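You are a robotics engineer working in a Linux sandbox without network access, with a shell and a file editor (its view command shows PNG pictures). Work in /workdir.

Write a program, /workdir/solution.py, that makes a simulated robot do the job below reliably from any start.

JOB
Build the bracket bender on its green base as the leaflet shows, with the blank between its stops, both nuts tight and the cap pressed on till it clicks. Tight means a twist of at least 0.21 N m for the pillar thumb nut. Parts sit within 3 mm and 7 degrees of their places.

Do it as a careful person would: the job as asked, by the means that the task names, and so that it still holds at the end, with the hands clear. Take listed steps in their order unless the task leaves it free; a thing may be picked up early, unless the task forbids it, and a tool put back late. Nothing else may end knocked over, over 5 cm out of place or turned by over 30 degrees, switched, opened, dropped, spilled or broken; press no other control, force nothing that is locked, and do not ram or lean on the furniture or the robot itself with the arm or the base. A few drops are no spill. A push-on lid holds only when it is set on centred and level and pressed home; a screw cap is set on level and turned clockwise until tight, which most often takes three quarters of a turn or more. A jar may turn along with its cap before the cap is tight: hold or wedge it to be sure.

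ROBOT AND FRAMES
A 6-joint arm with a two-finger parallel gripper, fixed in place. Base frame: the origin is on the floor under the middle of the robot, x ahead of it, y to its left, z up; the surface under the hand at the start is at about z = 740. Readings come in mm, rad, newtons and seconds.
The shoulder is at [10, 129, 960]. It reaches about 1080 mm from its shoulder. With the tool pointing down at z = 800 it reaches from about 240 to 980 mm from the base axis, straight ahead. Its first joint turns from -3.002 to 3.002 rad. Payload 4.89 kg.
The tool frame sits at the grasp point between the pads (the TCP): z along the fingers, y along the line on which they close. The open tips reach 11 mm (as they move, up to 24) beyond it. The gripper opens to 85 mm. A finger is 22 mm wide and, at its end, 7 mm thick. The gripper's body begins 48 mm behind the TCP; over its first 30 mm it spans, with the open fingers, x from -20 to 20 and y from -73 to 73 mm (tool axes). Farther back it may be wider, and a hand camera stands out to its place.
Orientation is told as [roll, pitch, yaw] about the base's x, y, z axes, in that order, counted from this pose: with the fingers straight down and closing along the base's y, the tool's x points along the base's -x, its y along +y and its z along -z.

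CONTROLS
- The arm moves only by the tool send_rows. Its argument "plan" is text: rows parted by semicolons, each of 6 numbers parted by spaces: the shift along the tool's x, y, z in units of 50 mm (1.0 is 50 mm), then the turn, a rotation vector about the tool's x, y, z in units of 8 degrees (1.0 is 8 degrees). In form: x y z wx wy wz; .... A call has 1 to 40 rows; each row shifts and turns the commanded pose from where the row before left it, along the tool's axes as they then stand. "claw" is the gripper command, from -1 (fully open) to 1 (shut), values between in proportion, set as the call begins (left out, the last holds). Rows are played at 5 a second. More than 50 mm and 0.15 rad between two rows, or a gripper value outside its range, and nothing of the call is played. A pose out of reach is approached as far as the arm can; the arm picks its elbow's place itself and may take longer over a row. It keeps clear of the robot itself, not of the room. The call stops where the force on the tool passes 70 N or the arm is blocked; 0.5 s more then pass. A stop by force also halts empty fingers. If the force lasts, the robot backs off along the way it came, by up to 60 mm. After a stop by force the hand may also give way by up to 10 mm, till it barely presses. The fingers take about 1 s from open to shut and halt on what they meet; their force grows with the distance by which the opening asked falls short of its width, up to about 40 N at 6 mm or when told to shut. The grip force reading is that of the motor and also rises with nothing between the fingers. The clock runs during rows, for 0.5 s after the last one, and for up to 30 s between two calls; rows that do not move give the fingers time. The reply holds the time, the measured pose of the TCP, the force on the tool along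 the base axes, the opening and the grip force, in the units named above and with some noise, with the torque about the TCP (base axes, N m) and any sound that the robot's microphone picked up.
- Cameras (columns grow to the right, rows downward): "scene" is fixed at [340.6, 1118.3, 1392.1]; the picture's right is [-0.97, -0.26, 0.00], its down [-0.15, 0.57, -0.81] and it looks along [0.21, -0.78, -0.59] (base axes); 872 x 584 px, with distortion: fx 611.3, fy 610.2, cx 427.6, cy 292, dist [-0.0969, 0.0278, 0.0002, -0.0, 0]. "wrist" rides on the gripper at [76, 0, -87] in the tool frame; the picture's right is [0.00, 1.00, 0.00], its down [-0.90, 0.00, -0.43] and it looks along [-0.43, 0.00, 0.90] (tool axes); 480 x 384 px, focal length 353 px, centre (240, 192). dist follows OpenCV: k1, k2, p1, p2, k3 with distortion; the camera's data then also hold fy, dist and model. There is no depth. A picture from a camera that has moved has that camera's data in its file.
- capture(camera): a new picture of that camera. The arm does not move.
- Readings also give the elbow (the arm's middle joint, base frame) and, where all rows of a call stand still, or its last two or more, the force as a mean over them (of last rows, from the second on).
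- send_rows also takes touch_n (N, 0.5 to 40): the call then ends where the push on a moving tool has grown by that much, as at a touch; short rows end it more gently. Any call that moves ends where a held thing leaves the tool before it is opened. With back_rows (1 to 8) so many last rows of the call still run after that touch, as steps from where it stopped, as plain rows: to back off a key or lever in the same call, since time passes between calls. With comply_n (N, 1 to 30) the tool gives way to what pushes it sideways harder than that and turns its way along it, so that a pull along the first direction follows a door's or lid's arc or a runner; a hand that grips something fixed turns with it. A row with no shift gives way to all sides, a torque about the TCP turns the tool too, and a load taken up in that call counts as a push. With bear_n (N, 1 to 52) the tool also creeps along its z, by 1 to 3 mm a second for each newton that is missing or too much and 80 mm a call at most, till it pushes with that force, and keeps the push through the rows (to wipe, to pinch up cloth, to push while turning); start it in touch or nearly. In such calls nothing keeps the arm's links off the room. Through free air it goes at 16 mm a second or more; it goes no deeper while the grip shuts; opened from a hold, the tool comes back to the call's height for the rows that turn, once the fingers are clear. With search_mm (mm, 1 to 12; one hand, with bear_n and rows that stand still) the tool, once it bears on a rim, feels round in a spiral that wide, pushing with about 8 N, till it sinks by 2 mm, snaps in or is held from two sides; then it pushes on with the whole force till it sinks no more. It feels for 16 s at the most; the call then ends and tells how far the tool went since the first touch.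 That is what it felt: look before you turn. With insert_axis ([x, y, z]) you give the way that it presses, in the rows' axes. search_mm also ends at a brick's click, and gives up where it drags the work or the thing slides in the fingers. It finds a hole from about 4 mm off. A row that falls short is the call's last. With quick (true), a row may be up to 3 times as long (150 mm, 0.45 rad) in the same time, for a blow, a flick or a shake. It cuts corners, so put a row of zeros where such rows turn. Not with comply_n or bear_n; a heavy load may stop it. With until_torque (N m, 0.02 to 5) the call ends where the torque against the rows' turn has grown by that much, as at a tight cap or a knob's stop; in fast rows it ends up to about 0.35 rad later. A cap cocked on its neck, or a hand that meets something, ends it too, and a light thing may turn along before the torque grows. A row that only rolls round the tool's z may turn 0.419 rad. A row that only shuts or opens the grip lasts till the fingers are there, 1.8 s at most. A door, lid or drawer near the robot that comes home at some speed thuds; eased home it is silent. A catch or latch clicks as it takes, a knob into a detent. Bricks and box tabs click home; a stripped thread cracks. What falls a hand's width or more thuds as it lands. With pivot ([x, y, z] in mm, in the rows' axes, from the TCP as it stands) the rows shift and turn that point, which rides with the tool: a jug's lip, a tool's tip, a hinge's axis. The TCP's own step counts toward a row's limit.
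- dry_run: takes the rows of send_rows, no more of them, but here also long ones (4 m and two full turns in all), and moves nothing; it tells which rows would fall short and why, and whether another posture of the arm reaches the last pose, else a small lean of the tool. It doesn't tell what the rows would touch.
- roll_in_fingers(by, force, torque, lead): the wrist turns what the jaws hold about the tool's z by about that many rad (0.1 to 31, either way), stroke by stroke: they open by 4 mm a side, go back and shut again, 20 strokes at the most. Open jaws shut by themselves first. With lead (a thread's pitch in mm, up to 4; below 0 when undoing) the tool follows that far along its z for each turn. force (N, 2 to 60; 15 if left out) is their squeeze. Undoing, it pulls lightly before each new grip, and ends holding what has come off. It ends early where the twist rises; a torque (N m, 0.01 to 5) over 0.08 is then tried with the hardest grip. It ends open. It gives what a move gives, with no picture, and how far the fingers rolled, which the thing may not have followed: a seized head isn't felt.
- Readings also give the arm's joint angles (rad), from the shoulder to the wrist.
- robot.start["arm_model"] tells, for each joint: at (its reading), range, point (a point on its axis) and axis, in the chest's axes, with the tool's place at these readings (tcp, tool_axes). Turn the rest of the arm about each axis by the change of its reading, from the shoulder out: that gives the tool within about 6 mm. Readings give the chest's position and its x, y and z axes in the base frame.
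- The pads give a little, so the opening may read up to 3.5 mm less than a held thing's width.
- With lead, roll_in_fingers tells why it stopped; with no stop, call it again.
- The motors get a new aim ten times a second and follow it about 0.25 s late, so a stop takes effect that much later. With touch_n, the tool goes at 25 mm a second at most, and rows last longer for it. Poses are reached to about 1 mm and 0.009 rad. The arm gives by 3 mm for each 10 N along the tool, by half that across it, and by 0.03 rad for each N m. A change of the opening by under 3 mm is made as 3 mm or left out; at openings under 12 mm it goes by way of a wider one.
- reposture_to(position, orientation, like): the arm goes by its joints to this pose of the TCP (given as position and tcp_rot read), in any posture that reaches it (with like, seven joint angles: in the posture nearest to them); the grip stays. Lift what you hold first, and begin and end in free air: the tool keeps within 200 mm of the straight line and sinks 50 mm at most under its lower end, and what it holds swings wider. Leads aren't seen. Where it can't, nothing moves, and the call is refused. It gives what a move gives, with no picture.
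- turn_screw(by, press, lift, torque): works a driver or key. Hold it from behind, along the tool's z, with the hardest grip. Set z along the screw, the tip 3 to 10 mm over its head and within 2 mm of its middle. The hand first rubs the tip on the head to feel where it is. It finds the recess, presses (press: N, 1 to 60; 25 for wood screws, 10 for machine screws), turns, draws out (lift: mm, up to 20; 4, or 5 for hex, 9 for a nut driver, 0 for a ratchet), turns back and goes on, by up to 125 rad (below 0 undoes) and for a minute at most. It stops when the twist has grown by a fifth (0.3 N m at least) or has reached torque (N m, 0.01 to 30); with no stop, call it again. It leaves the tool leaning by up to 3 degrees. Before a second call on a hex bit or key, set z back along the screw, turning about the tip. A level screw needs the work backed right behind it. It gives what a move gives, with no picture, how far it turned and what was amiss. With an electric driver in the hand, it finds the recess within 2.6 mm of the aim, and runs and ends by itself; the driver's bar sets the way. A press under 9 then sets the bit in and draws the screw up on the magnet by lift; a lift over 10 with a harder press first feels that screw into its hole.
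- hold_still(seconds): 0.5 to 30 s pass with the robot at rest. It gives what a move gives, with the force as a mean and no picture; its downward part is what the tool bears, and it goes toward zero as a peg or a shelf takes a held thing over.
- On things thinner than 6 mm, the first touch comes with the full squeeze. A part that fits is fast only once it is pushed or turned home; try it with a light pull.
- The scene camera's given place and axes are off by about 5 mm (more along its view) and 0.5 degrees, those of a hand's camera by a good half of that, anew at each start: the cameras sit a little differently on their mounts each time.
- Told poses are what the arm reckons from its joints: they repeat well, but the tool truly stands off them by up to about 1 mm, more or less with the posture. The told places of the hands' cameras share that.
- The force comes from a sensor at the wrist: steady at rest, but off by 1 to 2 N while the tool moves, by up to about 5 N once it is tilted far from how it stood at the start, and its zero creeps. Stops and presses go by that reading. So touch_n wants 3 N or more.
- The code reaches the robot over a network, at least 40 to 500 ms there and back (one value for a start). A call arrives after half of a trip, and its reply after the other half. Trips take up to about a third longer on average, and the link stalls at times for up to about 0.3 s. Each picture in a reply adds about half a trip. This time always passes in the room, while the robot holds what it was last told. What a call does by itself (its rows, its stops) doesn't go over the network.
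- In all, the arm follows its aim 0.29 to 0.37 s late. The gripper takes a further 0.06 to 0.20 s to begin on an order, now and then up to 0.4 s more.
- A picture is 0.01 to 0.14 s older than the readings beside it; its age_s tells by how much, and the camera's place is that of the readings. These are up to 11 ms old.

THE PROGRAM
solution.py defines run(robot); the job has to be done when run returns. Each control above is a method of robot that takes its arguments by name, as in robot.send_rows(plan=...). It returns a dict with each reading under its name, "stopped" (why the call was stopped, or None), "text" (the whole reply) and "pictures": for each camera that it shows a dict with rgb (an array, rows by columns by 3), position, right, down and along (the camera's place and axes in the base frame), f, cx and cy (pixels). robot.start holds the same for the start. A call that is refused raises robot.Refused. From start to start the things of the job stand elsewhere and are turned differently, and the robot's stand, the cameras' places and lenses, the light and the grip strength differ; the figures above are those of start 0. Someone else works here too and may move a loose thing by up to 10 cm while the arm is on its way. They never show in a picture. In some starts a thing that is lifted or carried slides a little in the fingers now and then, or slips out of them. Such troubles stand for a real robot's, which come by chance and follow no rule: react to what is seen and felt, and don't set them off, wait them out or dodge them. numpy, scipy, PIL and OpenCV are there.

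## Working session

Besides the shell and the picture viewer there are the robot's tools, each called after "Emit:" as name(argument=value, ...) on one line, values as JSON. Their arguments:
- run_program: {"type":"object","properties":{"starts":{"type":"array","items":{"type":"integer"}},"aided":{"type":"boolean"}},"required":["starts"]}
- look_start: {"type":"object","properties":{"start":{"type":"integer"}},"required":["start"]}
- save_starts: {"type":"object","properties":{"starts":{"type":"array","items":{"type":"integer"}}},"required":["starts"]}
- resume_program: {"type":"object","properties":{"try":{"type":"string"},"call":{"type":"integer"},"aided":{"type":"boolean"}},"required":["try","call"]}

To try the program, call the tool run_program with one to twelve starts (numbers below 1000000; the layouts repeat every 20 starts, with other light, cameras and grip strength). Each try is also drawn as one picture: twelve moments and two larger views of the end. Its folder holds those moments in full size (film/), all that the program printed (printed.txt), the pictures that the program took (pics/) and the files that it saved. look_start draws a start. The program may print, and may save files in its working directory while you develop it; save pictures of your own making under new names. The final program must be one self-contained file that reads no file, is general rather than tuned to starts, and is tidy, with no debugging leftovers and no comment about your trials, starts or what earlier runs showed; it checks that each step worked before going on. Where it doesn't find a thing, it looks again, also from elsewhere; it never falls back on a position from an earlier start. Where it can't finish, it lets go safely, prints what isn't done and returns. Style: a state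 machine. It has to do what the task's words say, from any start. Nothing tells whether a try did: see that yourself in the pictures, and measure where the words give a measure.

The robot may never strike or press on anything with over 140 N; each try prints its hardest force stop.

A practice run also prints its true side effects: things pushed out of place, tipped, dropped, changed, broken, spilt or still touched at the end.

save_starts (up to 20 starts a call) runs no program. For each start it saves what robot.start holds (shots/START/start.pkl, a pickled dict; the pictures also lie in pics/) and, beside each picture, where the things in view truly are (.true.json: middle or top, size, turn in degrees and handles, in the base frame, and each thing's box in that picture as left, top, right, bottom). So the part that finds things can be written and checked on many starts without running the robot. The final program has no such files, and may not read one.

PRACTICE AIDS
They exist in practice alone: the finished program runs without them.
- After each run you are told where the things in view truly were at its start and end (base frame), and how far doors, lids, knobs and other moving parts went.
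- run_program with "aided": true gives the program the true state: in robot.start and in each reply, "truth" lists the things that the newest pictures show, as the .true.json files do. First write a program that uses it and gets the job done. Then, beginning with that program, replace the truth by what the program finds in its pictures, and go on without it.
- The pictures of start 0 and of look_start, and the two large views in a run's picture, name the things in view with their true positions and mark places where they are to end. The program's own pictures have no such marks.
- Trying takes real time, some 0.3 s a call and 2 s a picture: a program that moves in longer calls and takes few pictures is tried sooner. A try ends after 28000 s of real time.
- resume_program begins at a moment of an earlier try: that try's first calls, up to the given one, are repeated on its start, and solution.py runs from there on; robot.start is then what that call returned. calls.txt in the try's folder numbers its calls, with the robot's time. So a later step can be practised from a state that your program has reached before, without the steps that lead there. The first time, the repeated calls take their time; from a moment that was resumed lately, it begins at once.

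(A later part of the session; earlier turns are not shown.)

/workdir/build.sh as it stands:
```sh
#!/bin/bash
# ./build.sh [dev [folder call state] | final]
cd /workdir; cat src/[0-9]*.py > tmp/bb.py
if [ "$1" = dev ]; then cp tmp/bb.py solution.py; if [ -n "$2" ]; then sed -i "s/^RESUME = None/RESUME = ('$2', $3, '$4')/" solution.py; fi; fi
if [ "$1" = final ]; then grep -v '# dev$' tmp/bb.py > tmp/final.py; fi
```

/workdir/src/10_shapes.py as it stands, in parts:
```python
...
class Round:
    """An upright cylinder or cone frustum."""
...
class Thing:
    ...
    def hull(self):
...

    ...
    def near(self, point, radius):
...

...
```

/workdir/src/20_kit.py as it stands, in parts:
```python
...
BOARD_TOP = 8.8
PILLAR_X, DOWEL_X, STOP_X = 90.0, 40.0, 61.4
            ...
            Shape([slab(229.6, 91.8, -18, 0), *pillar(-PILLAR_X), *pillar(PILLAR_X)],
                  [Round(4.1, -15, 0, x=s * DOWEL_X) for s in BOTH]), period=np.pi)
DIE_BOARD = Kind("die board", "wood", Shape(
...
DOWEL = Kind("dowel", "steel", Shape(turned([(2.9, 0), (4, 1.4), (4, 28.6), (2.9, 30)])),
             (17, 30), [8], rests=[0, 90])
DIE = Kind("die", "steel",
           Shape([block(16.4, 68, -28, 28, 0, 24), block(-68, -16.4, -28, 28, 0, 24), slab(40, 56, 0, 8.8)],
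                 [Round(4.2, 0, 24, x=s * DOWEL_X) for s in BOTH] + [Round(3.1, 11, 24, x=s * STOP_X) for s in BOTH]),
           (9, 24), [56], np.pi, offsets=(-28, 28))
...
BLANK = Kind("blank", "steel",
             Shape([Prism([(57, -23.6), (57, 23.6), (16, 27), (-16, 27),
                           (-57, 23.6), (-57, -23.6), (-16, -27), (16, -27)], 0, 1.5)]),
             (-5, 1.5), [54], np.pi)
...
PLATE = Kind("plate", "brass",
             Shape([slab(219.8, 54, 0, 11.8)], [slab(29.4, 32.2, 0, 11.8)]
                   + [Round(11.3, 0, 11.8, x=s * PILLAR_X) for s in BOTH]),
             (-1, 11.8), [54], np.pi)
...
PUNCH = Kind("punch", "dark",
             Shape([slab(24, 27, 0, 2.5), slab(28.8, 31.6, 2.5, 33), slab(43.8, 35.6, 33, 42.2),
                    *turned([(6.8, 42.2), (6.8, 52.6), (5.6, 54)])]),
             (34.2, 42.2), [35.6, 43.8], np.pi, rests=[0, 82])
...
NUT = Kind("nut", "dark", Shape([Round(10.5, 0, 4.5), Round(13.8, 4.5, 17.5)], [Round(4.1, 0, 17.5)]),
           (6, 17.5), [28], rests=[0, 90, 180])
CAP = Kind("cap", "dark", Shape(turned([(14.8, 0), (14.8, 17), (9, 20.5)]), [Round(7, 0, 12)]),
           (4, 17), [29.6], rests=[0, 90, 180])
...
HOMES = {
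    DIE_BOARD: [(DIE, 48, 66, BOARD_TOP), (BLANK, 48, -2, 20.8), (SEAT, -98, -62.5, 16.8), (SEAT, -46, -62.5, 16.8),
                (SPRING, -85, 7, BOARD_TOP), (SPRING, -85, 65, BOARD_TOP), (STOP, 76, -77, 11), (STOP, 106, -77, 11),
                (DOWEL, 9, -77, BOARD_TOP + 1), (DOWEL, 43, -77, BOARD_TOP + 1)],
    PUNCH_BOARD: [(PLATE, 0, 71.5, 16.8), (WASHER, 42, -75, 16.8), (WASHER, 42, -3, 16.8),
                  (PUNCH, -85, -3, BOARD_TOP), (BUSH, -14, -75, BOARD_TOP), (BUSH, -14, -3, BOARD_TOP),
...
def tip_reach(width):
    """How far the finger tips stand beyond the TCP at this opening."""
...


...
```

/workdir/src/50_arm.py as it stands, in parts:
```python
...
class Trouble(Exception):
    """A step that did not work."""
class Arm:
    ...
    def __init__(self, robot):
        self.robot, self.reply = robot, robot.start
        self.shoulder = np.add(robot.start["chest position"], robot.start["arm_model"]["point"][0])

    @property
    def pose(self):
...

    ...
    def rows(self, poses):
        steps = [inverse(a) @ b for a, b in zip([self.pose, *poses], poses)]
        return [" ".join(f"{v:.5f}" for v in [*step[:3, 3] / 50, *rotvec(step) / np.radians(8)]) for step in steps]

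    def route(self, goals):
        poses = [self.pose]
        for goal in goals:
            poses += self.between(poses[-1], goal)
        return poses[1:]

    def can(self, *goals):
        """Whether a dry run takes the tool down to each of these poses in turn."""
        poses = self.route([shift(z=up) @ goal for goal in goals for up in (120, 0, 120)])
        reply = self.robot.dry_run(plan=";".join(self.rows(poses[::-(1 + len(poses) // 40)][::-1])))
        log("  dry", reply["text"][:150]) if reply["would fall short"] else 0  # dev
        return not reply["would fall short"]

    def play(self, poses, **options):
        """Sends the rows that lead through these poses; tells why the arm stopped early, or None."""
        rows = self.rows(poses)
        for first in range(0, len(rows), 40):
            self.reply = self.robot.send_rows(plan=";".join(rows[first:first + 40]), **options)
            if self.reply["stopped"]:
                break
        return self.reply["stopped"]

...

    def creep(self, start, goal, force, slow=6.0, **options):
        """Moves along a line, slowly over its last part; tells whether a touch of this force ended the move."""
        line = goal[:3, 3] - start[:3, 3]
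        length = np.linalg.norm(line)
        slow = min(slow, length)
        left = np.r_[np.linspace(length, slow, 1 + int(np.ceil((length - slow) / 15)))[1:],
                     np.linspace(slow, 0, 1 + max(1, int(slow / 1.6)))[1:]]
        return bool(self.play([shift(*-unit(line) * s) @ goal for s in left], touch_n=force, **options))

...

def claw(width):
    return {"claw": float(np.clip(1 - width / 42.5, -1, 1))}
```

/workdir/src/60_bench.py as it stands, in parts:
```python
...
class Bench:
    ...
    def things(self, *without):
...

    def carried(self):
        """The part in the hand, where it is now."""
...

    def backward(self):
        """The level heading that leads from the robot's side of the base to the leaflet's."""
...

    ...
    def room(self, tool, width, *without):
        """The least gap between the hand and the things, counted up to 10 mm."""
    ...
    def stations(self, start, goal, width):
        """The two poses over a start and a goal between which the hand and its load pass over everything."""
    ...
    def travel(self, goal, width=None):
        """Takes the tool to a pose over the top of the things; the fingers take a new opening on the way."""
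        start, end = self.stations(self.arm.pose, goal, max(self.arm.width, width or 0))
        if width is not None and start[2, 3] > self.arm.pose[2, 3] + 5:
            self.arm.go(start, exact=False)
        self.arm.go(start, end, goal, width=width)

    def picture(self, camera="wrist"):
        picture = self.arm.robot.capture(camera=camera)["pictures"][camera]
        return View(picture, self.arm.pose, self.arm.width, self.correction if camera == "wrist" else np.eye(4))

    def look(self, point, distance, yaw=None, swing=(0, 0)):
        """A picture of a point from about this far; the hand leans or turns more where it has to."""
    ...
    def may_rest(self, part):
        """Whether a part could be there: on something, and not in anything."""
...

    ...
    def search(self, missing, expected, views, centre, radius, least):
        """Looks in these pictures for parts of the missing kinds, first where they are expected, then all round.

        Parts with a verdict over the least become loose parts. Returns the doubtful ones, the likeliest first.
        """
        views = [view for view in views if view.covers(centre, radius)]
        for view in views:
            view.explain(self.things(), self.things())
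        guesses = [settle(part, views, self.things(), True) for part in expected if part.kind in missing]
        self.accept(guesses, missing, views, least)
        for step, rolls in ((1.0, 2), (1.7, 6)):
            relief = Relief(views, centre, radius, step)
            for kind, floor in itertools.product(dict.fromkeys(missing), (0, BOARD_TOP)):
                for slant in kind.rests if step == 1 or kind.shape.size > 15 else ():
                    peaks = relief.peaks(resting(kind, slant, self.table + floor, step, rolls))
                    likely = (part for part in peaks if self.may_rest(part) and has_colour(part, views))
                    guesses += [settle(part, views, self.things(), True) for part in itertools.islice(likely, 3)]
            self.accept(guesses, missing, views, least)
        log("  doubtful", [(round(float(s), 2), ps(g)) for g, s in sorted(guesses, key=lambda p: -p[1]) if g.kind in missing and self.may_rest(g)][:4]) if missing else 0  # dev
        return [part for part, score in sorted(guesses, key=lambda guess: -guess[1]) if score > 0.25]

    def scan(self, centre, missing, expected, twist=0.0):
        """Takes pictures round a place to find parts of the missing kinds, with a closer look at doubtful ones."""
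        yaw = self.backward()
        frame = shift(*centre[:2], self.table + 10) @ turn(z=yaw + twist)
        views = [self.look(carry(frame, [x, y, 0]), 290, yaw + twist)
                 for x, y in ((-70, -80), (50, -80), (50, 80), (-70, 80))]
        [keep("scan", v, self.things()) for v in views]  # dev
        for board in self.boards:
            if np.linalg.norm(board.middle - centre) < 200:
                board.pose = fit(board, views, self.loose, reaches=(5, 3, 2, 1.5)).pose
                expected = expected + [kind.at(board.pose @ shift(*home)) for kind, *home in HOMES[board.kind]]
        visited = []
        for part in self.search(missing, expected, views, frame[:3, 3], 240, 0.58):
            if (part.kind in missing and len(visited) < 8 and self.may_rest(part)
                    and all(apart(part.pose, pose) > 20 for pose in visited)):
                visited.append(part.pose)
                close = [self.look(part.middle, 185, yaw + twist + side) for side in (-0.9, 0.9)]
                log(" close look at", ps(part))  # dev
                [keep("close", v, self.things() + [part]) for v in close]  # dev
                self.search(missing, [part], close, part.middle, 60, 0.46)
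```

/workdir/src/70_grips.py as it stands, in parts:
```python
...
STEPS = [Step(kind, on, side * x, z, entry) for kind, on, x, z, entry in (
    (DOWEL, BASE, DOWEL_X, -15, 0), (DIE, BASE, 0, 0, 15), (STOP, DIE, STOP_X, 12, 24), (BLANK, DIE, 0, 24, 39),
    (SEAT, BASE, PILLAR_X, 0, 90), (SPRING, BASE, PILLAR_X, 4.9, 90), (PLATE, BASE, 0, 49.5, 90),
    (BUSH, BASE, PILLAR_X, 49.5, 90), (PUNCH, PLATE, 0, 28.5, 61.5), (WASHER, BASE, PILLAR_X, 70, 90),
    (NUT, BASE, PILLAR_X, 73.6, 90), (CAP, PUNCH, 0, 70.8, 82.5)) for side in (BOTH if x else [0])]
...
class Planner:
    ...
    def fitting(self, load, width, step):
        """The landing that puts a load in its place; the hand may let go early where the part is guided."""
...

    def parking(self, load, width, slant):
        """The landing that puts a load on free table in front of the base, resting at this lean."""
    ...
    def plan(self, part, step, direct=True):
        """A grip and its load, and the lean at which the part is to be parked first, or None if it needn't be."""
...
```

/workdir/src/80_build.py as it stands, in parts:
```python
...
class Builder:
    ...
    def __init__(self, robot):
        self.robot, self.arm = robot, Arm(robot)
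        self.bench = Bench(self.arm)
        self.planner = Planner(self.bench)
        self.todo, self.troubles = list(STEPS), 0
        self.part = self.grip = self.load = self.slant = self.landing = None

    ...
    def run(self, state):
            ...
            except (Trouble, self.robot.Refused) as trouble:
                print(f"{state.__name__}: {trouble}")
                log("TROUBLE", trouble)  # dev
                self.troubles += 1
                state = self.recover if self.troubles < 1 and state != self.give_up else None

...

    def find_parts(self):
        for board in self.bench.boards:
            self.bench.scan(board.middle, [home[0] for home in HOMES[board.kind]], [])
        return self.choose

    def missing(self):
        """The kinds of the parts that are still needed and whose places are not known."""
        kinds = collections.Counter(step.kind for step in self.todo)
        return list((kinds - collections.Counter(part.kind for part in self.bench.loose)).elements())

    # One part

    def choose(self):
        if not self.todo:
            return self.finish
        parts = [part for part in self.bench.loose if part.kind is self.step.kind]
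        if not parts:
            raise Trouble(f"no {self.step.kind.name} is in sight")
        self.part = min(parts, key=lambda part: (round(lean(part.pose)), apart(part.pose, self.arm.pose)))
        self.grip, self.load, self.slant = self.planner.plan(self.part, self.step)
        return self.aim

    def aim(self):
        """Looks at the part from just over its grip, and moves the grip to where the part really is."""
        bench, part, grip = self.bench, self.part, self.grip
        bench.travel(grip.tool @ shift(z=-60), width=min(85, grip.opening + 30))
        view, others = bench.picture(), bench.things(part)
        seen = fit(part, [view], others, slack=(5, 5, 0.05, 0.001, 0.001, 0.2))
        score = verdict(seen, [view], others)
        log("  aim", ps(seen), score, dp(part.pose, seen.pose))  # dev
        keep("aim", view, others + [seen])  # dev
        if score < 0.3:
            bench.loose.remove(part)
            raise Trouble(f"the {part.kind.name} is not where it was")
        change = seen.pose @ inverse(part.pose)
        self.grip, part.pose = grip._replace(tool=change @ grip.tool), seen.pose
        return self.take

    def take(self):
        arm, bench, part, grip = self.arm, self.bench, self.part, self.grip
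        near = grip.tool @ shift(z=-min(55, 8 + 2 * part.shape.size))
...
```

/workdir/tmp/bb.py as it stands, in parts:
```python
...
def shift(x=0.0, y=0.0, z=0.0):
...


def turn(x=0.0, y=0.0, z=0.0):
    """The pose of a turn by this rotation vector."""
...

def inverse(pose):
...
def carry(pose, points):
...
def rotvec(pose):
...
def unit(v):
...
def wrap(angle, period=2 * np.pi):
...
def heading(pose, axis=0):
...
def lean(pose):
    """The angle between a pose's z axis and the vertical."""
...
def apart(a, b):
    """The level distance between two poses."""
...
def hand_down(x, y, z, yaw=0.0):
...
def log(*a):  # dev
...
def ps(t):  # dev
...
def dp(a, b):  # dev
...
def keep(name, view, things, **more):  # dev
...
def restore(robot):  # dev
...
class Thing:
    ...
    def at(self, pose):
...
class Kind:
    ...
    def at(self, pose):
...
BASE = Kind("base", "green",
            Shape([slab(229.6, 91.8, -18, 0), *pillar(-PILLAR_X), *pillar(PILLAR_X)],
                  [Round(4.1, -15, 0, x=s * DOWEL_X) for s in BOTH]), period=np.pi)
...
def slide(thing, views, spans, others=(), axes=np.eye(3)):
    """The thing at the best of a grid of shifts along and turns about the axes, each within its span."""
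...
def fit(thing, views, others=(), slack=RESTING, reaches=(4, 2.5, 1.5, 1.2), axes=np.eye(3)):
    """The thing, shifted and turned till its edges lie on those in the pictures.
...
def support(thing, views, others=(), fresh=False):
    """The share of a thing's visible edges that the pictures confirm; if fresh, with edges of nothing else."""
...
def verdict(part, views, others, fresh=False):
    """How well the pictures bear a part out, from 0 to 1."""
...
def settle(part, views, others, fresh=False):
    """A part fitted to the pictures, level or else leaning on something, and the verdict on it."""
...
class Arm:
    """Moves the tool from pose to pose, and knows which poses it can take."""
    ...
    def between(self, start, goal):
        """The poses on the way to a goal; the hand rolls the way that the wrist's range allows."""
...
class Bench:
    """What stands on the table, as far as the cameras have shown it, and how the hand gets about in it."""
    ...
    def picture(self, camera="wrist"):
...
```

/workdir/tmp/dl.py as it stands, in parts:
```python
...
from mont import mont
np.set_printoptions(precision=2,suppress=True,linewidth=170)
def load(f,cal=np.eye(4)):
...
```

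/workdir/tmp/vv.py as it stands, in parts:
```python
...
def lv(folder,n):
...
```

View /workdir/tmp/a.png

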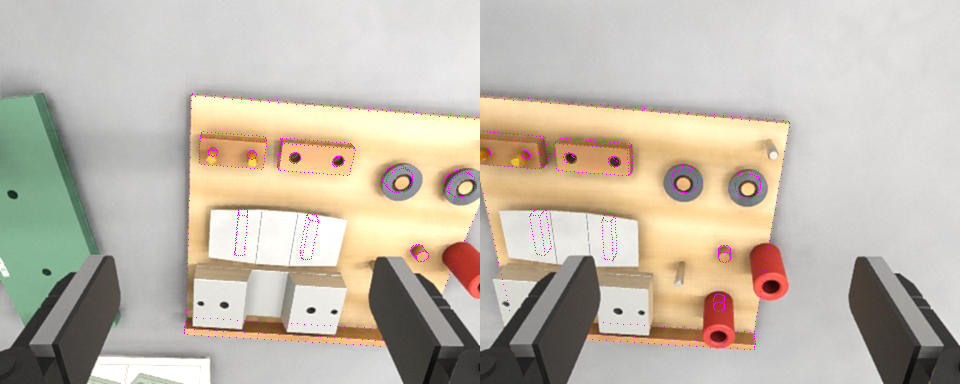

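```bash
cd /workdir; grep -E '  at |  start |entry' runs/010_start22/log.txt | paste - - - | cut -c1-170; sed -n '/^7[2-8] /,+1p' runs/010_start22/replies.txt | cut -c1-420
```

```text
  at (0.45 -0.15 0.57 | 0.1 -0.1 -0.4) 22.40	  start (-0.37 -0.03 -0.26 | -0.0 -0.1 0.2)	  entry False [ 0.16 -0.2  10.46] [3.1, -1.0, 1.0]
  at (-0.11 -0.33 0.00 | -0.1 0.1 -0.2) 21.60	  start (0.31 0.64 -0.29 | 0.1 -0.3 -0.1)	  entry False [ 1.   -0.21 10.19] [2.7, -0.6, 1.4]
  at (-0.04 0.08 -0.51 | 0.3 -0.2 0.1) 65.20	  start (0.22 0.56 -0.08 | 0.1 -0.1 0.2)	  entry False [ 0.84 -0.86 10.18] [2.5, -0.2, -1.9]
  at (-0.08 0.28 -0.36 | 0.0 0.3 0.3) 21.20	  start (0.41 0.40 -0.28 | -0.3 -0.3 -0.0)	  entry False [-0.12  0.14  6.38] [0.0, -0.8, 0.7]
  at (-0.11 -0.01 0.54 | -0.1 0.1 -0.2) 21.60	  start (0.49 0.64 0.05 | -0.1 0.0 0.2)	  entry False [0.32 0.14 7.45] [0.3, -0.5, 1.0]
  at (0.73 0.17 -0.41 | 0.2 0.1 0.1) 68.40	  start (-0.29 0.39 -0.13 | -0.2 0.2 -0.2)	  entry False [0.06 0.31 9.94] [0.5, -0.3, 0.0]
  at (-0.49 -0.21 -0.19 | -0.1 -0.1 0.0) 46.40	  start (0.35 -0.31 -0.39 | 0.2 0.1 -0.0)	  entry False [-0.03  0.59 85.19] [0.0, 0.6, 0.6]
  at (-0.19 -0.16 -0.32 | -0.0 0.0 -0.1) 46.00	  start (-0.71 -0.76 -0.30 | 0.3 -0.3 -0.1)	  entry False [-0.08  1.02 85.1 ] [0.3, -0.7, 0.6]
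  at (0.04 0.22 0.07 | -0.2 0.2 -0.0) 43.20	  start (-0.48 -0.46 0.38 | 0.1 -0.1 -0.3)	  entry False [-0.19  0.63 80.02] [0.5, 0.8, 0.3]
72 send_rows {'plan': 3, 'touch_n': 30}
   time_s: 160.4 | position: [520.7, 602.4, 810.6] | tcp_rot: [-0.002, -0.002, 0.805] | ft_force: [0.0, -0.5, -0.7] | ft_torque: [0.06, -0.02, -0.04] | width: 7.6 | grip_force: 28.6 | joint angles: [0.74, 0.813, 0.0, 1.292, 2.108, 1.571, -0.065] | elbow: [282.9, 213.0, 1252.0] | joints allow a turn about the tool's z of: [2.967, -2.967] | chest position: [0.0, -0.1, 959.9] | chest axes: [[1.0, 0.0, 0.0], [0.0, 1.0, 0
73 send_rows {'plan': 18}
   time_s: 165.0 | position: [568.3, 365.9, 813.8] | tcp_rot: [0.002, -0.003, 0.346] | ft_force: [1.0, -0.4, -0.4] | mean force: [0.62, -0.42, -0.3] | ft_torque: [0.07, 0.13, -0.02] | width: 7.6 | grip_force: 29.0 | joint angles: [0.407, 0.553, 0.0, 1.765, 2.321, 1.569, 0.063] | elbow: [262.0, 94.9, 1322.1] | joints allow a turn about the tool's z of: [2.967, -2.967] | chest position: [0.0, -0.1, 959.9] | chest axes:
75 send_rows {'plan': 6}
   time_s: 167.5 | position: [569.6, 365.9, 802.5] | tcp_rot: [0.002, -0.002, 0.339] | ft_force: [0.0, 0.3, -0.6] | mean force: [-0.02, 0.02, -0.52] | ft_torque: [-0.04, -0.02, -0.01] | width: 7.6 | grip_force: 28.6 | joint angles: [0.407, 0.574, 0.0, 1.766, 2.34, 1.569, 0.068] | elbow: [269.1, 97.9, 1317.2] | joints allow a turn about the tool's z of: [2.967, -2.967] | chest position: [0.0, -0.1, 959.9] | chest axes
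76 send_rows {'plan': 5, 'touch_n': 14}
   time_s: 169.3 | position: [569.4, 365.6, 794.7] | tcp_rot: [-0.002, -0.003, 0.347] | ft_force: [3.1, -1.0, 1.0] | ft_torque: [0.0, -0.05, -0.01] | width: 7.6 | grip_force: 28.9 | joint angles: [0.408, 0.586, 0.0, 1.772, 2.361, 1.573, 0.059] | elbow: [272.9, 100.0, 1314.1] | joints allow a turn about the tool's z of: [2.967, -2.967] | chest position: [0.1, -0.1, 959.9] | chest axes: [[1.0, 0.0, -0.0001], [0.0, 1.0,
77 send_rows {'plan': 4, 'touch_n': 12}
   time_s: 171.2 | position: [569.8, 365.4, 787.3] | tcp_rot: [0.002, 0.004, 0.339] | ft_force: [1.0, 1.3, 1.3] | ft_torque: [-0.18, 0.05, -0.01] | width: 7.6 | grip_force: 28.7 | joint angles: [0.405, 0.6, 0.0, 1.77, 2.367, 1.569, 0.066] | elbow: [278.0, 101.1, 1311.0] | joints allow a turn about the tool's z of: [2.967, -2.967] | chest position: [0.0, -0.1, 959.9] | chest axes: [[1.0, 0.0, 0.0], [0.0, 1.0, 0.0], [0
78 send_rows {'plan': 1, 'claw': 0.6470588235294117}
   time_s: 172.7 | position: [569.1, 365.4, 787.3] | tcp_rot: [0.002, 0.004, 0.339] | ft_force: [0.3, 0.3, 0.8] | mean force: [0.6, 0.51, 0.45] | ft_torque: [-0.05, 0.01, -0.03] | width: 14.8 | grip_force: 0.0 | joint angles: [0.407, 0.599, 0.0, 1.772, 2.368, 1.569, 0.068] | elbow: [277.1, 101.0, 1310.7] | joints allow a turn about the tool's z of: [2.967, -2.967] | chest position: [0.0, -0.1, 959.9] | chest axes: [[
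```

```bash
cd /workdir; ./build.sh; cp tmp/bb.py solution.py; cat >> solution.py <<'E'
def run(robot):
    restore(robot); arm=Arm(robot); rng=np.random.default_rng(1); cmd=arm.pose
    def send(poses,**k):
        nonlocal cmd
        steps=[inverse(a)@b for a,b in zip([cmd,*poses],poses)]
        arm.reply=robot.send_rows(plan=";".join(" ".join(f"{v:.6f}" for v in [*s[:3,3]/50,*rotvec(s)/np.radians(8)]) for s in steps),**k); cmd=poses[-1]
        return dp(cmd,arm.pose)
    P=hand_down(560,150,950,0.3); send(arm.between(cmd,P))
    for mode in ('wiggle3','wiggle8','plain','zonly','creep'):
        out=[]
        for i in range(7):
            g=shift(*rng.uniform(-6,6,3))@P@turn(z=rng.uniform(-.02,.02))
            if mode=='wiggle3': out.append(send([g,shift(z=3)@g@turn(z=.03)]+[g]*4))
            if mode=='wiggle8': out.append(send([g,shift(z=8)@g@turn(z=.08)]+[g]*4))
            if mode=='plain': out.append(send([g]*4))
            if mode=='zonly': out.append(send([shift(z=5*(-1)**i)@cmd]*2))
            if mode=='creep': out.append(send([shift(z=-2*k)@cmd for k in (1,2,3)],touch_n=10))
        log(mode,*out)
    out=[]
    for i in range(5): arm.reply=robot.hold_still(seconds=.5); out.append(dp(cmd,arm.pose))
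    log('still',*out)
    log('zero',*[send([cmd]) for i in range(5)])
E
```

```text
(no output)
```

Emit:
run_program(starts=[22])

```text
start 22: the program ran to its end; ended at 74 s after 46 calls; force stops 0; side effects: none; picture: runs/011_start22/film.png
truly, at the start (base frame, mm): bender base middle [609.0, 368.0, 794.0], turned -175.0 degrees; channel die middle [663.0, 557.0, 761.0], turned -84.0 degrees; scribed bracket blank middle [595.0, 550.0, 762.0], turned -84.0 degrees; punch plate middle [672.0, 50.0, 763.0], turned -90.0 degrees; forming punch middle [631.0, 209.0, 767.0], turned -172.0 degrees; steel dowel middle [648.0, 653.0, 764.0], turned -156.0 degrees; blank stop middle [525.0, 515.0, 763.0], turned -84.0 degrees; spring seat middle [520.0, 689.0, 759.0], turned -84.0 degrees; urethane spring middle [591.0, 684.0, 771.0], turned -84.0 degrees; guide bush middle [525.0, 110.0, 759.0], turned -67.0 degrees; pillar washer middle [526.0, 8.0, 759.0], turned -90.0 degrees; steel dowel middle [520.0, 602.0, 764.0], turned -44.0 degrees; blank stop middle [528.0, 485.0, 763.0], turned -84.0 degrees; spring seat middle [526.0, 637.0, 759.0], turned -84.0 degrees; urethane spring middle [651.0, 710.0, 771.0], turned 81.0 degrees; guide bush middle [598.0, 64.0, 759.0], turned -90.0 degrees
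truly, at the end (base frame, mm): bender base middle [609.0, 368.0, 794.0], turned -175.0 degrees; channel die middle [663.0, 557.0, 761.0], turned -84.0 degrees; scribed bracket blank middle [595.0, 550.0, 762.0], turned -84.0 degrees; punch plate middle [672.0, 50.0, 763.0], turned -90.0 degrees; forming punch middle [631.0, 209.0, 767.0], turned -172.0 degrees; steel dowel middle [648.0, 653.0, 764.0], turned -156.0 degrees; blank stop middle [525.0, 515.0, 763.0], turned -84.0 degrees; spring seat middle [520.0, 689.0, 759.0], turned -84.0 degrees; urethane spring middle [591.0, 684.0, 771.0], turned -84.0 degrees; guide bush middle [525.0, 110.0, 759.0], turned -67.0 degrees; pillar washer middle [526.0, 8.0, 759.0], turned -90.0 degrees; steel dowel middle [520.0, 602.0, 764.0], turned -44.0 degrees; blank stop middle [528.0, 485.0, 763.0], turned -84.0 degrees; spring seat middle [526.0, 637.0, 759.0], turned -84.0 degrees; urethane spring middle [651.0, 710.0, 771.0], turned 81.0 degrees; guide bush middle [598.0, 64.0, 759.0], turned -90.0 degrees
```

```bash
cd /workdir; cat runs/011_start22/log.txt
```

```text
wiggle3 (-0.70 -0.31 0.13 | 0.2 0.1 0.2) (-0.03 0.22 0.13 | 0.1 0.0 0.3) (0.32 -0.04 -0.36 | 0.1 0.0 0.2) (-0.24 0.28 0.04 | 0.2 0.1 0.1) (-0.17 -0.41 -0.06 | 0.1 0.0 0.1) (-0.51 -0.01 0.12 | 0.1 0.0 0.3) (-0.28 0.02 -0.11 | 0.2 0.1 0.3)
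wiggle8 (-0.31 0.07 -0.21 | 0.2 -0.1 0.2) (-0.15 -0.27 -0.04 | 0.0 0.2 -0.0) (-0.01 0.27 -0.39 | -0.0 0.1 0.2) (0.10 -0.00 0.32 | 0.1 0.1 0.0) (-0.21 -0.08 0.03 | 0.1 0.0 0.1) (0.14 -0.20 -0.30 | 0.1 -0.2 0.3) (-0.31 -0.03 -0.20 | 0.1 -0.2 0.2)
plain (-0.19 -0.52 0.02 | 0.1 -0.2 -0.2) (0.21 -0.03 -0.15 | 0.2 -0.2 0.1) (-0.13 0.19 0.18 | 0.2 -0.2 0.3) (-0.22 -0.45 0.01 | 0.2 -0.2 0.1) (0.25 0.32 -0.13 | 0.2 -0.2 0.0) (-0.11 -0.06 0.42 | 0.1 -0.2 -0.1) (0.04 -0.04 -0.18 | 0.2 -0.1 0.3)
zonly (-0.12 -0.19 0.02 | 0.1 -0.1 0.3) (-0.34 -0.16 0.02 | 0.1 -0.1 0.3) (-0.18 -0.00 -0.48 | 0.1 -0.1 0.3) (-0.31 -0.25 -0.28 | 0.1 -0.1 0.3) (-0.12 -0.19 0.42 | 0.2 -0.1 0.3) (-0.60 -0.03 -0.48 | 0.1 -0.1 0.3) (-0.12 -0.19 0.02 | 0.1 -0.1 0.3)
creep (-0.34 -0.16 -0.38 | 0.1 -0.1 0.3) (-0.25 -0.13 -0.38 | 0.1 -0.1 0.3) (-0.03 -0.16 -0.18 | 0.1 -0.1 0.3) (-0.28 -0.03 -0.08 | 0.2 -0.2 0.3) (-0.34 -0.16 0.22 | 0.1 -0.1 0.3) (-0.50 -0.32 -0.58 | 0.1 -0.1 0.3) (-0.41 -0.29 0.02 | 0.1 -0.1 0.3)
still (-0.41 -0.29 -0.08 | 0.1 -0.1 0.3) (-0.41 -0.29 -0.08 | 0.1 -0.1 0.3) (-0.41 -0.29 -0.08 | 0.1 -0.1 0.3) (-0.41 -0.29 -0.08 | 0.1 -0.1 0.3) (-0.41 -0.29 -0.08 | 0.1 -0.1 0.3)
zero (-0.41 -0.29 -0.08 | 0.1 -0.1 0.3) (-0.41 -0.29 -0.08 | 0.1 -0.1 0.3) (-0.41 -0.29 -0.08 | 0.1 -0.1 0.3) (-0.41 -0.29 -0.08 | 0.1 -0.1 0.3) (-0.41 -0.29 -0.08 | 0.1 -0.1 0.3)
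```

```bash
cd /workdir; cp tmp/bb.py solution.py; cat >> solution.py <<'E'
def run(robot):
    restore(robot); arm=Arm(robot); rng=np.random.default_rng(1); cmd=arm.pose; b=Bench(arm)
    def send(poses,**k):
        nonlocal cmd
        steps=[inverse(a)@b for a,b in zip([cmd,*poses],poses)]
        arm.reply=robot.send_rows(plan=";".join(" ".join(f"{v:.6f}" for v in [*s[:3,3]/50,*rotvec(s)/np.radians(8)]) for s in steps),**k); cmd=poses[-1]
    P=hand_down(600,368,900,0.0); send(arm.between(cmd,P))
    for mode in ('wiggle','plain'):
        for i in range(10):
            g=shift(*rng.uniform(-6,6,3))@P@turn(*rng.uniform(-.02,.02,3))
            send([g,shift(z=8)@g@turn(z=.08)]+[g]*4 if mode=='wiggle' else [g]*4)
            keep(mode,b.picture(),[],cmd=cmd,joints=arm.reply['joint angles'])
E
cat > tmp/t20.py <<'E'
from vv import *
vs=[lv('012_start22',n) for n in range(1,21)]
E=np.mean([inverse(v.tool)@v.told for v in vs],0); u,_,vt=np.linalg.svd(E[:3,:3]); E[:3,:3]=u@vt
base=BASE.at(shift(609,368,758)@turn(z=np.radians(5))); base=fit(slide(base,vs[:1],(8,8,0,0,0,.03)),vs,slack=(9,9,9,.02,.02,.1))
for name in ('told','cmd','tool'):
    R=[]
    for v in vs:
        v.pose=v.told if name=='told' else v.d[name]@E
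        g=fit(base,[v],slack=(5,5,.01,.0001,.0001,.05)); R.append([*(g.pose-base.pose)[:2,3],np.degrees(wrap(heading(g.pose)-heading(base.pose)))])
    R=np.array(R); print(name,R[:10].std(0).round(3),R[10:].std(0).round(3))
print('told-vs-tool',np.std([(inverse(v.tool@E)@v.told)[:3,3] for v in vs],0),np.degrees(np.std([rotvec(inverse(v.tool@E)@v.told) for v in vs],0)))
print('told-vs-cmd',np.std([(inverse(v.d['cmd'])@v.told@inverse(E))[:3,3] for v in vs],0),np.degrees(np.std([rotvec(inverse(v.d['cmd']@E)@v.told) for v in vs],0)))
E
```

```text
(no output)
```

Emit:
run_program(starts=[22])

```text
start 22: the program ran to its end; ended at 49 s after 41 calls; force stops 0; side effects: none; picture: runs/012_start22/film.png
truly, at the start (base frame, mm): bender base middle [609.0, 368.0, 794.0], turned -175.0 degrees; channel die middle [663.0, 557.0, 761.0], turned -84.0 degrees; scribed bracket blank middle [595.0, 550.0, 762.0], turned -84.0 degrees; punch plate middle [672.0, 50.0, 763.0], turned -90.0 degrees; forming punch middle [631.0, 209.0, 767.0], turned -172.0 degrees; steel dowel middle [648.0, 653.0, 764.0], turned -156.0 degrees; blank stop middle [525.0, 515.0, 763.0], turned -84.0 degrees; spring seat middle [520.0, 689.0, 759.0], turned -84.0 degrees; urethane spring middle [591.0, 684.0, 771.0], turned -84.0 degrees; guide bush middle [525.0, 110.0, 759.0], turned -67.0 degrees; pillar washer middle [526.0, 8.0, 759.0], turned -90.0 degrees; steel dowel middle [520.0, 602.0, 764.0], turned -44.0 degrees; blank stop middle [528.0, 485.0, 763.0], turned -84.0 degrees; spring seat middle [526.0, 637.0, 759.0], turned -84.0 degrees; urethane spring middle [651.0, 710.0, 771.0], turned 81.0 degrees; guide bush middle [598.0, 64.0, 759.0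], turned -90.0 degrees
truly, at the end (base frame, mm): bender base middle [609.0, 368.0, 794.0], turned -175.0 degrees; channel die middle [663.0, 557.0, 761.0], turned -84.0 degrees; scribed bracket blank middle [595.0, 550.0, 762.0], turned -84.0 degrees; punch plate middle [672.0, 50.0, 763.0], turned -90.0 degrees; forming punch middle [631.0, 209.0, 767.0], turned -172.0 degrees; steel dowel middle [648.0, 653.0, 764.0], turned -156.0 degrees; blank stop middle [525.0, 515.0, 763.0], turned -84.0 degrees; spring seat middle [520.0, 689.0, 759.0], turned -84.0 degrees; urethane spring middle [591.0, 684.0, 771.0], turned -84.0 degrees; guide bush middle [525.0, 110.0, 759.0], turned -67.0 degrees; pillar washer middle [526.0, 8.0, 759.0], turned -90.0 degrees; steel dowel middle [520.0, 602.0, 764.0], turned -44.0 degrees; blank stop middle [528.0, 485.0, 763.0], turned -84.0 degrees; spring seat middle [526.0, 637.0, 759.0], turned -84.0 degrees; urethane spring middle [651.0, 710.0, 771.0], turned 81.0 degrees; guide bush middle [598.0, 64.0, 759.0], turned -90.0 degrees
```

```bash
cd /workdir; sed -i 's/precision=2/precision=3/' tmp/dl.py; python3 tmp/t20.py
```

```text
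told [0.205 0.121 0.11 ] [0.283 0.102 0.074]
cmd [0.132 0.188 0.068] [0.267 0.319 0.119]
tool [0.238 0.133 0.09 ] [0.256 0.195 0.057]
told-vs-tool [0.147 0.145 0.104] [0.029 0.031 0.034]
told-vs-cmd [0.316 0.258 0.267] [0.121 0.131 0.127]
```

```bash
cd /workdir
python3 - <<'E'
def sub(f,a,b,n=1):
    s=open(f).read(); assert a in s,(f,a); open(f,'w').write(s.replace(a,b,n))
f='src/50_arm.py'
sub(f,'''["point"][0])
''','''["point"][0])
        self.aim = self.pose  # where the rows so far have sent the tool
''')
sub(f,"zip([self.pose, *poses], poses)","zip([self.aim, *poses], poses)")
sub(f,"        poses = [self.pose]\n","        poses = [self.aim]\n")
sub(f,'''if reply["would fall short"] else 0  # dev
        return not reply["would fall short"]''','''if "would fall short" in reply else 0  # dev
        return "would fall short" not in reply''')
s=open(f).read(); a=s.index('    def play('); b=s.index('    def creep(')
s=s[:a]+'''    def call(self, control, **arguments):
        """Calls a control that moves the tool by itself."""
        self.reply = getattr(self.robot, control)(**arguments)
        self.aim = self.pose
        return self.reply["stopped"]

    def play(self, poses, **options):
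        """Sends the rows that lead through these poses; tells why the arm stopped early, or None."""
        for first in range(0, len(poses), 40):
            piece = poses[first:first + 40]
            if self.call("send_rows", plan=";".join(self.rows(piece)), **options):
                break
            if self.is_at(piece[-1]) and "bear_n" not in options:
                self.aim = piece[-1]
        return self.reply["stopped"]

    def is_at(self, pose):
        miss = inverse(self.pose) @ pose
        return np.linalg.norm(miss[:3, 3]) < 4 and np.linalg.norm(rotvec(miss)) < 0.04

    def go(self, *goals, width=None, exact=True):
        """Moves through free air. An exact move ends with a step long enough for the motors to take up its aim."""
        poses = self.route(goals) + ([shift(z=5) @ goals[-1] @ turn(z=0.04)] + [goals[-1]] * 4 if exact else [])
        stopped = self.play(poses, **({} if width is None else claw(width)))
        if stopped or not self.is_at(goals[-1]):
            raise Trouble(f"the arm did not arrive ({stopped or 'out of reach'})")

'''+s[b:]
a=s.index('    def creep('); b=s.index('def claw')
s=s[:a]+'''    def creep(self, goal, force, slow=6.0):
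        """Moves along a line, slowly over its last part; tells whether a touch of this force ended the move."""
        line = goal[:3, 3] - self.aim[:3, 3]
        length = np.linalg.norm(line)
        slow = min(slow, length)
        left = np.r_[np.linspace(length, slow, 1 + int(np.ceil((length - slow) / 15)))[1:],
                     np.linspace(slow, 0, 1 + max(1, int(slow / 1.6)))[1:]]
        return bool(self.play([shift(*-unit(line) * s) @ goal for s in left], touch_n=force))

    def set_width(self, width):
        self.play([self.aim], **claw(width))


'''+s[b:]
open(f,'w').write(s)

f='src/60_bench.py'
sub(f,'''["pictures"][camera]
''','''["pictures"][camera]
        self.arm.aim = self.arm.pose
''')
sub(f,"self.stations(self.arm.pose, goal","self.stations(self.arm.aim, goal")
sub(f,"start[2, 3] > self.arm.pose[2, 3] + 5","start[2, 3] > self.arm.aim[2, 3] + 5")
s=open(f).read(); a=s.index('    def scan(')
s=s[:a]+'''    def scan(self, centre, needed, expected=(), twist=0.0):
        """Takes pictures round a place to find the needed parts, with a closer look at doubtful ones."""
        yaw = self.backward() + twist
        frame = shift(*centre[:2], self.table + 10) @ turn(z=yaw)
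        views = [self.look(carry(frame, [x, y, 0]), 290, yaw)
                 for x, y in ((-130, -75), (-40, -75), (50, -75), (50, 75), (-40, 75), (-130, 75))]
        expected = list(expected)
        for board in self.boards:
            if apart(board.pose, frame) < 150:
                level = board.at(shift(*board.pose[:2, 3], self.table) @ turn(z=heading(board.pose)))
                board.pose = fit(slide(level, views, (8, 8, 0, 0, 0, 0.03), self.loose), views, self.loose).pose
                log("  board", ps(board), support(board, views, self.loose))  # dev
                expected += [kind.at(board.pose @ shift(*home)) for kind, *home in HOMES[board.kind]]
        for part in list(self.loose):
            if apart(part.pose, frame) < 150 and settle(part, views, self.things(part))[1] < 0.3:
                log("  gone", ps(part))  # dev
                self.loose.remove(part)
        [keep("scan", v, self.things()) for v in views]  # dev
        missing = list((collections.Counter(needed) - collections.Counter(p.kind for p in self.loose)).elements())
        visited = []
        for part in self.search(missing, expected, views, frame[:3, 3], 240, 0.56):
            if (part.kind in missing and len(visited) < 2 + 2 * len(missing) and self.may_rest(part)
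                    and all(apart(part.pose, pose) > 20 for pose in visited)):
                visited.append(part.pose)
                close = [self.look(part.middle, 185, yaw + side) for side in (-0.9, 0.9)]
                log(" close look at", ps(part))  # dev
                [keep("close", v, self.things() + [part]) for v in close]  # dev
                self.search(missing, [part], close, part.middle, 60, 0.5)
'''
s=s.replace("for kind, floor in itertools.product(dict.fromkeys(missing), (0, BOARD_TOP)):","for kind, floor in itertools.product(dict.fromkeys(missing), floors):")
s=s.replace("        for step, rolls in ((1.0, 2), (1.7, 6)):","        floors = [0, BOARD_TOP] + [-BASE.shape.low[2]] * (len(self.loose) + len(self.built) > 16 and self.base.near(centre, 100))\n        for step, rolls in ((1.0, 2), (1.7, 6)):")
open(f,'w').write(s)
sub('src/10_shapes.py','< -1.2)','< -2)')
sub('src/70_grips.py','(DOWEL, BASE, DOWEL_X, -15, 0), (DIE, BASE, 0, 0, 15)','(DOWEL, BASE, DOWEL_X, -12, 0), (DIE, BASE, 0, 0, 18)')
sub('src/20_kit.py','Round(4.1, -15, 0','Round(4.1, -12, 0')

f='src/80_build.py'
s=open(f).read(); a=s.index('    def find_parts('); b=s.index('def run(robot)')
s=s[:a]+'''    def find_parts(self):
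        for board in self.bench.boards:
            self.bench.scan(board.middle, [home[0] for home in HOMES[board.kind]])
        self.troubles = 0
        return self.choose

    def hunt(self):
        """Looks for parts whose places are not known: where one was last, then all over the bench."""
        bench = self.bench
        home = next(board for board in bench.boards if any(entry[0] is self.step.kind for entry in HOMES[board.kind]))
        front = bench.base.middle - 220 * turn(z=bench.backward())[:3, 0]
        places = [home.middle, bench.base.middle, front, *(board.middle for board in bench.boards if board is not home)]
        places = ([] if self.part is None else [self.part.middle]) + places
        rounds, number = divmod(self.hunts, len(places))
        if rounds > 1:
            return self.give_up
        self.hunts += 1
        bench.scan(places[number], [step.kind for step in self.todo], twist=0.8 * rounds)
        return self.choose

    # One part

    def choose(self):
        if not self.todo:
            return self.finish
        parts = [part for part in self.bench.loose if part.kind is self.step.kind]
        if not parts:
            return self.hunt
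        self.part = min(parts, key=lambda part: (round(lean(part.pose)), apart(part.pose, self.arm.pose)))
        self.grip, self.load, self.slant = self.planner.plan(self.part, self.step)
        return self.aim

    def aim(self):
        """Looks at the part from just over its grip, and moves the grip to where the part really is."""
        bench, part, grip = self.bench, self.part, self.grip
        bench.travel(grip.tool @ shift(z=-60), width=min(85, grip.opening + 30))
        view, others = bench.picture(), bench.things(part)
        seen = fit(part, [view], others, slack=(5, 5, 0.05, 0.001, 0.001, 0.2), reaches=(6, 4, 2.5, 1.5, 1.2))
        score = verdict(seen, [view], others)
        log("  aim", ps(seen), score, dp(part.pose, seen.pose))  # dev
        keep("aim", view, others + [seen])  # dev
        if score < 0.35:
            bench.loose.remove(part)
            raise Trouble(f"the {part.kind.name} is not where it was")
        change = seen.pose @ inverse(part.pose)
        self.grip, part.pose = grip._replace(tool=change @ grip.tool), seen.pose
        return self.take

    def take(self):
        arm, bench, part, (tool, width, opening, _) = self.arm, self.bench, self.part, self.grip
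        arm.go(tool @ shift(z=-min(55, 8 + 2 * part.shape.size)), width=opening)
        bench.loose.remove(part)
        gap = bench.room(tool, opening, part)
        shallow = bench.room(tool, width, part) < 1.2 and part.hull[:, 2].max() - tool[2, 3] + tip_reach(width) * abs(tool[2, 2]) < 14
        if arm.creep(shift(z=3 * shallow) @ tool, 6):
            raise Trouble(f"the fingers met something beside the {part.kind.name}")
        if shallow and bench.room(shift(z=-gap - 1) @ tool, opening, part) < 0:
            touched = arm.creep(shift(z=-gap - 3) @ tool, 5, slow=9)
            error = (arm.pose - tool)[2, 3] + gap if touched else 0.0
            log("  floor", touched, error, gap)  # dev
            tool = shift(z=error) @ tool
            arm.play([shift(z=3) @ tool, tool])
        elif shallow:
            arm.play([tool])
        log("  at", dp(tool, arm.pose), arm.width)  # dev
        arm.set_width(0)
        log("  shut", arm.width, arm.reply["grip_force"], arm.reply["ft_force"])  # dev
        if not -4 < arm.width - width < 1.5:
            raise Trouble(f"the fingers did not shut on the {part.kind.name}")
        bench.load = self.load
        if arm.creep(shift(z=20) @ arm.aim, 30, slow=0):
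            raise Trouble(f"the {part.kind.name} does not come up")
        log("  lifted", arm.width, arm.reply["ft_force"], arm.reply["ft_torque"])  # dev
        return self.bring if self.slant is None else self.park

    def holding(self):
        return self.bench.load is not None and -4 < self.arm.width - self.grip.width < 1.5

    def see_load(self, view):
        """Checks in a picture that the part is in the hand, and whether it has slid."""
        bench, held, axes = self.bench, self.bench.carried(), view.tool[:3, :3]
        if not self.holding():
            raise Trouble(f"the {held.kind.name} has left the fingers")
        still = fit(held, [view], slack=(0.3, 0.3, 0.3, 0.004, 0.004, 0.004), axes=axes)
        slid = fit(slide(held, [view], (6, 0, 10, 0, 0.25, 0), axes=axes), [view],
                   slack=(2, 0.3, 2, 0.004, 0.1, 0.004), axes=axes)
        for t in (still, slid): log("  load", support(t, [view]), (t.middle - held.middle) @ axes, np.degrees(rotvec(inverse(view.tool) @ t.pose @ inverse(held.pose) @ view.tool)), self.arm.width)  # dev
        keep("load", view, bench.things() + [held])  # dev
        if support(slid, [view]) > support(still, [view]) + 0.15:
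            log("  SLID")  # dev
            bench.load = held.at(inverse(view.tool) @ slid.pose)

    def see_base(self, view, others):
        """Fits the base, and the part that guides the present one, to a close picture."""
        bench = self.bench
        base = fit(bench.base, [view], others, slack=(1, 1, 0.05, 0.0003, 0.0003, 0.004))
        log("  base", support(base, [view], others), dp(bench.base.pose, base.pose))  # dev
        bench.see_base(base)

    def park(self):
        """Puts the part down on free table, where it can be gripped better."""
        arm, bench = self.arm, self.bench
        landing = self.planner.parking(bench.load, self.grip.width, self.slant)
        if landing is None:
            raise Trouble("there is no free table")
        bench.travel(shift(z=20) @ landing[0])
        self.see_load(bench.picture())
        low = bench.carried().hull[:, 2].min() - bench.table
        touched = arm.creep(shift(z=-low - 3) @ arm.aim, 5, slow=9)
        log("  parked", touched, bench.carried().hull[:, 2].min() - bench.table)  # dev
        self.part = bench.load.at(shift(*(arm.pose - landing[0])[:2, 3]) @ landing[0] @ self.load.pose)
        arm.set_width(min(85, self.grip.width + 16))
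        bench.load = None
        bench.loose.append(self.part)
        arm.go(arm.aim @ shift(z=-50), exact=False)
        return self.choose

    def bring(self):
        """Takes the part over its place and looks at both."""
        bench, step = self.bench, self.step
        landing = self.planner.fitting(bench.load, self.grip.width, step)
        if landing is None:
            raise Trouble(f"the hand has no room to fit the {step.kind.name}")
        tool, short = landing
        bench.travel(shift(z=step.entry - step.z + 15) @ tool)
        view = bench.picture()
        self.see_load(view)
        self.see_base(view, bench.built + [bench.carried()])
        place = min(self.planner.places(step), key=lambda pose: abs(pose - tool @ bench.load.pose)[:3, :3].sum())
        self.landing = place @ inverse(bench.load.pose), short
        return self.insert

    def insert(self):
        arm, step = self.arm, self.step
        tool, short = self.landing
        depth = step.entry - step.z
        arm.go(shift(z=depth + 3) @ tool)
        log("  start", dp(arm.aim, arm.pose))  # dev
        if step.kind is NUT:
            return self.tighten
        if step.kind is CAP:
            return self.press
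        touched = arm.creep(shift(z=depth - 5) @ tool, 14, slow=8)
        log("  entry", touched, (arm.pose - tool)[:3, 3], arm.reply["ft_force"])  # dev
        if not touched:
            touched = arm.creep(shift(z=short or -2.5) @ tool, 12)
        log("  bottom", touched, (arm.pose - tool)[:3, 3], short, arm.reply["ft_force"])  # dev
        if touched and (arm.pose - tool)[2, 3] > short + 2:
            arm.play([arm.aim] * 5, bear_n=14, search_mm=4, insert_axis=list(-arm.aim[2, :3]))
            log("  SEARCH", (arm.pose - tool)[:3, 3], arm.reply["text"][-300:])  # dev
        if (arm.pose - tool)[2, 3] > depth - 3:
            raise Trouble(f"the {step.kind.name} does not go in")
        return self.release

    def tighten(self):
        arm, tool = self.arm, self.landing[0]
        touched = arm.creep(shift(z=-2) @ tool, 6, slow=30)
        log("  nut on", touched, (arm.pose - tool)[:3, 3], arm.reply["ft_force"])  # dev
        for _ in range(4):
            arm.call("roll_in_fingers", by=20, force=15, torque=0.3, lead=1.25)
            log("  roll", (arm.pose - tool)[:3, 3], arm.width, {k: v for k, v in arm.reply.items() if k not in ("text", "pictures", "position", "tcp_rot", "joint angles", "elbow", "chest position", "chest axes", "truth")})  # dev
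            if arm.reply["stopped"]:
                break
        return self.release

    def press(self):
        arm, tool = self.arm, self.landing[0]
        touched = arm.creep(shift(z=-3) @ tool, 8, slow=30)
        log("  cap on", touched, (arm.pose - tool)[:3, 3], arm.reply["ft_force"], arm.reply["text"][-200:])  # dev
        arm.play([arm.aim] * 10, bear_n=32)
        log("  cap pressed", (arm.pose - tool)[:3, 3], {k: v for k, v in arm.reply.items() if k not in ("text", "pictures", "position", "tcp_rot", "joint angles", "elbow", "chest position", "chest axes", "truth")})  # dev
        return self.release

    def release(self):
        arm, bench = self.arm, self.bench
        arm.set_width(self.grip.width + 7)
        self.part, bench.load = bench.load.at(self.landing[0] @ bench.load.pose), None
        arm.go(arm.aim @ shift(z=-45), exact=False)
        return self.check

    def check(self):
        """Looks whether the part sits in its place."""
        arm, bench, part = self.arm, self.bench, self.part
        tool, width = shift(z=15) @ arm.aim, min(85, self.grip.width + 40)
        arm.go(tool, width=width if bench.room(tool, width) > 3 else None)
        view, before = bench.picture(), bench.base.pose
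        self.see_base(view, bench.built + [part])
        part, others = part.at(bench.base.pose @ inverse(before) @ part.pose), bench.things()
        free = 1.5 if part.kind in (PLATE, PUNCH, CAP, BLANK) else 0.3
        seen = fit(part, [view], others, slack=(free, free, 2, 0.005, 0.005, 0.02))
        log("  check", support(seen, [view], others), dp(part.pose, seen.pose), (seen.middle - part.middle))  # dev
        keep("check", view, others + [seen])  # dev
        if support(seen, [view], others) < 0.3:
            raise Trouble(f"the {part.kind.name} is not in its place")
        bench.built.append(part)
        self.todo.pop(0)
        self.part, self.troubles, self.hunts = None, 0, 0
        return self.choose

    # Trouble and the end

    def recover(self):
        arm, bench = self.arm, self.bench
        if not bench.loose and not bench.built:
            return self.find_base
        if self.holding():
            arm.go(shift(z=40) @ arm.aim, exact=False)
            return self.bring if self.slant is None else self.park
        if bench.load is not None:
            self.part, bench.load = bench.carried(), None
        elif self.grip is not None:
            arm.set_width(max(arm.width, self.grip.opening))
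        arm.go(arm.aim @ shift(z=-40), exact=False)
        self.hunts = 0
        return self.hunt

    def give_up(self):
        print("Not done:", ", ".join(step.kind.name for step in self.todo))

    def finish(self):
        self.arm.go(shift(z=100) @ self.arm.aim, exact=False)
        print("done")


'''+s[b:]
s=s.replace("self.todo, self.troubles = list(STEPS), 0","self.todo, self.troubles, self.hunts = list(STEPS), 0, 0")
s=s.replace("state = self.recover if self.troubles < 1 and state != self.give_up else None","state = self.recover if self.troubles < 4 else None if state == self.give_up else self.give_up")
s=s.replace('''                print(f"{state.__name__}: {trouble}")''','''                print(f"{state.__name__}: {trouble}"[:110])''')
open(f,'w').write(s)
E
./build.sh dev; python3 tmp/t17.py 46 2>&1 | tail -2 | cut -c1-170
```

```text
  plan nut (536.9 -162.4 757.0) L0.0 Y-8.6 tilt 0.00 slant None open 42 room 12.00 lean 0.01 short 0.00 load [-0.     0.    30.023]
  plan cap (538.8 18.7 760.4) L0.0 Y0.0 tilt 0.00 slant None open 43.60 room 12.00 lean 0.01 short 0.00 load [ 0.    -0.    27.925]
```

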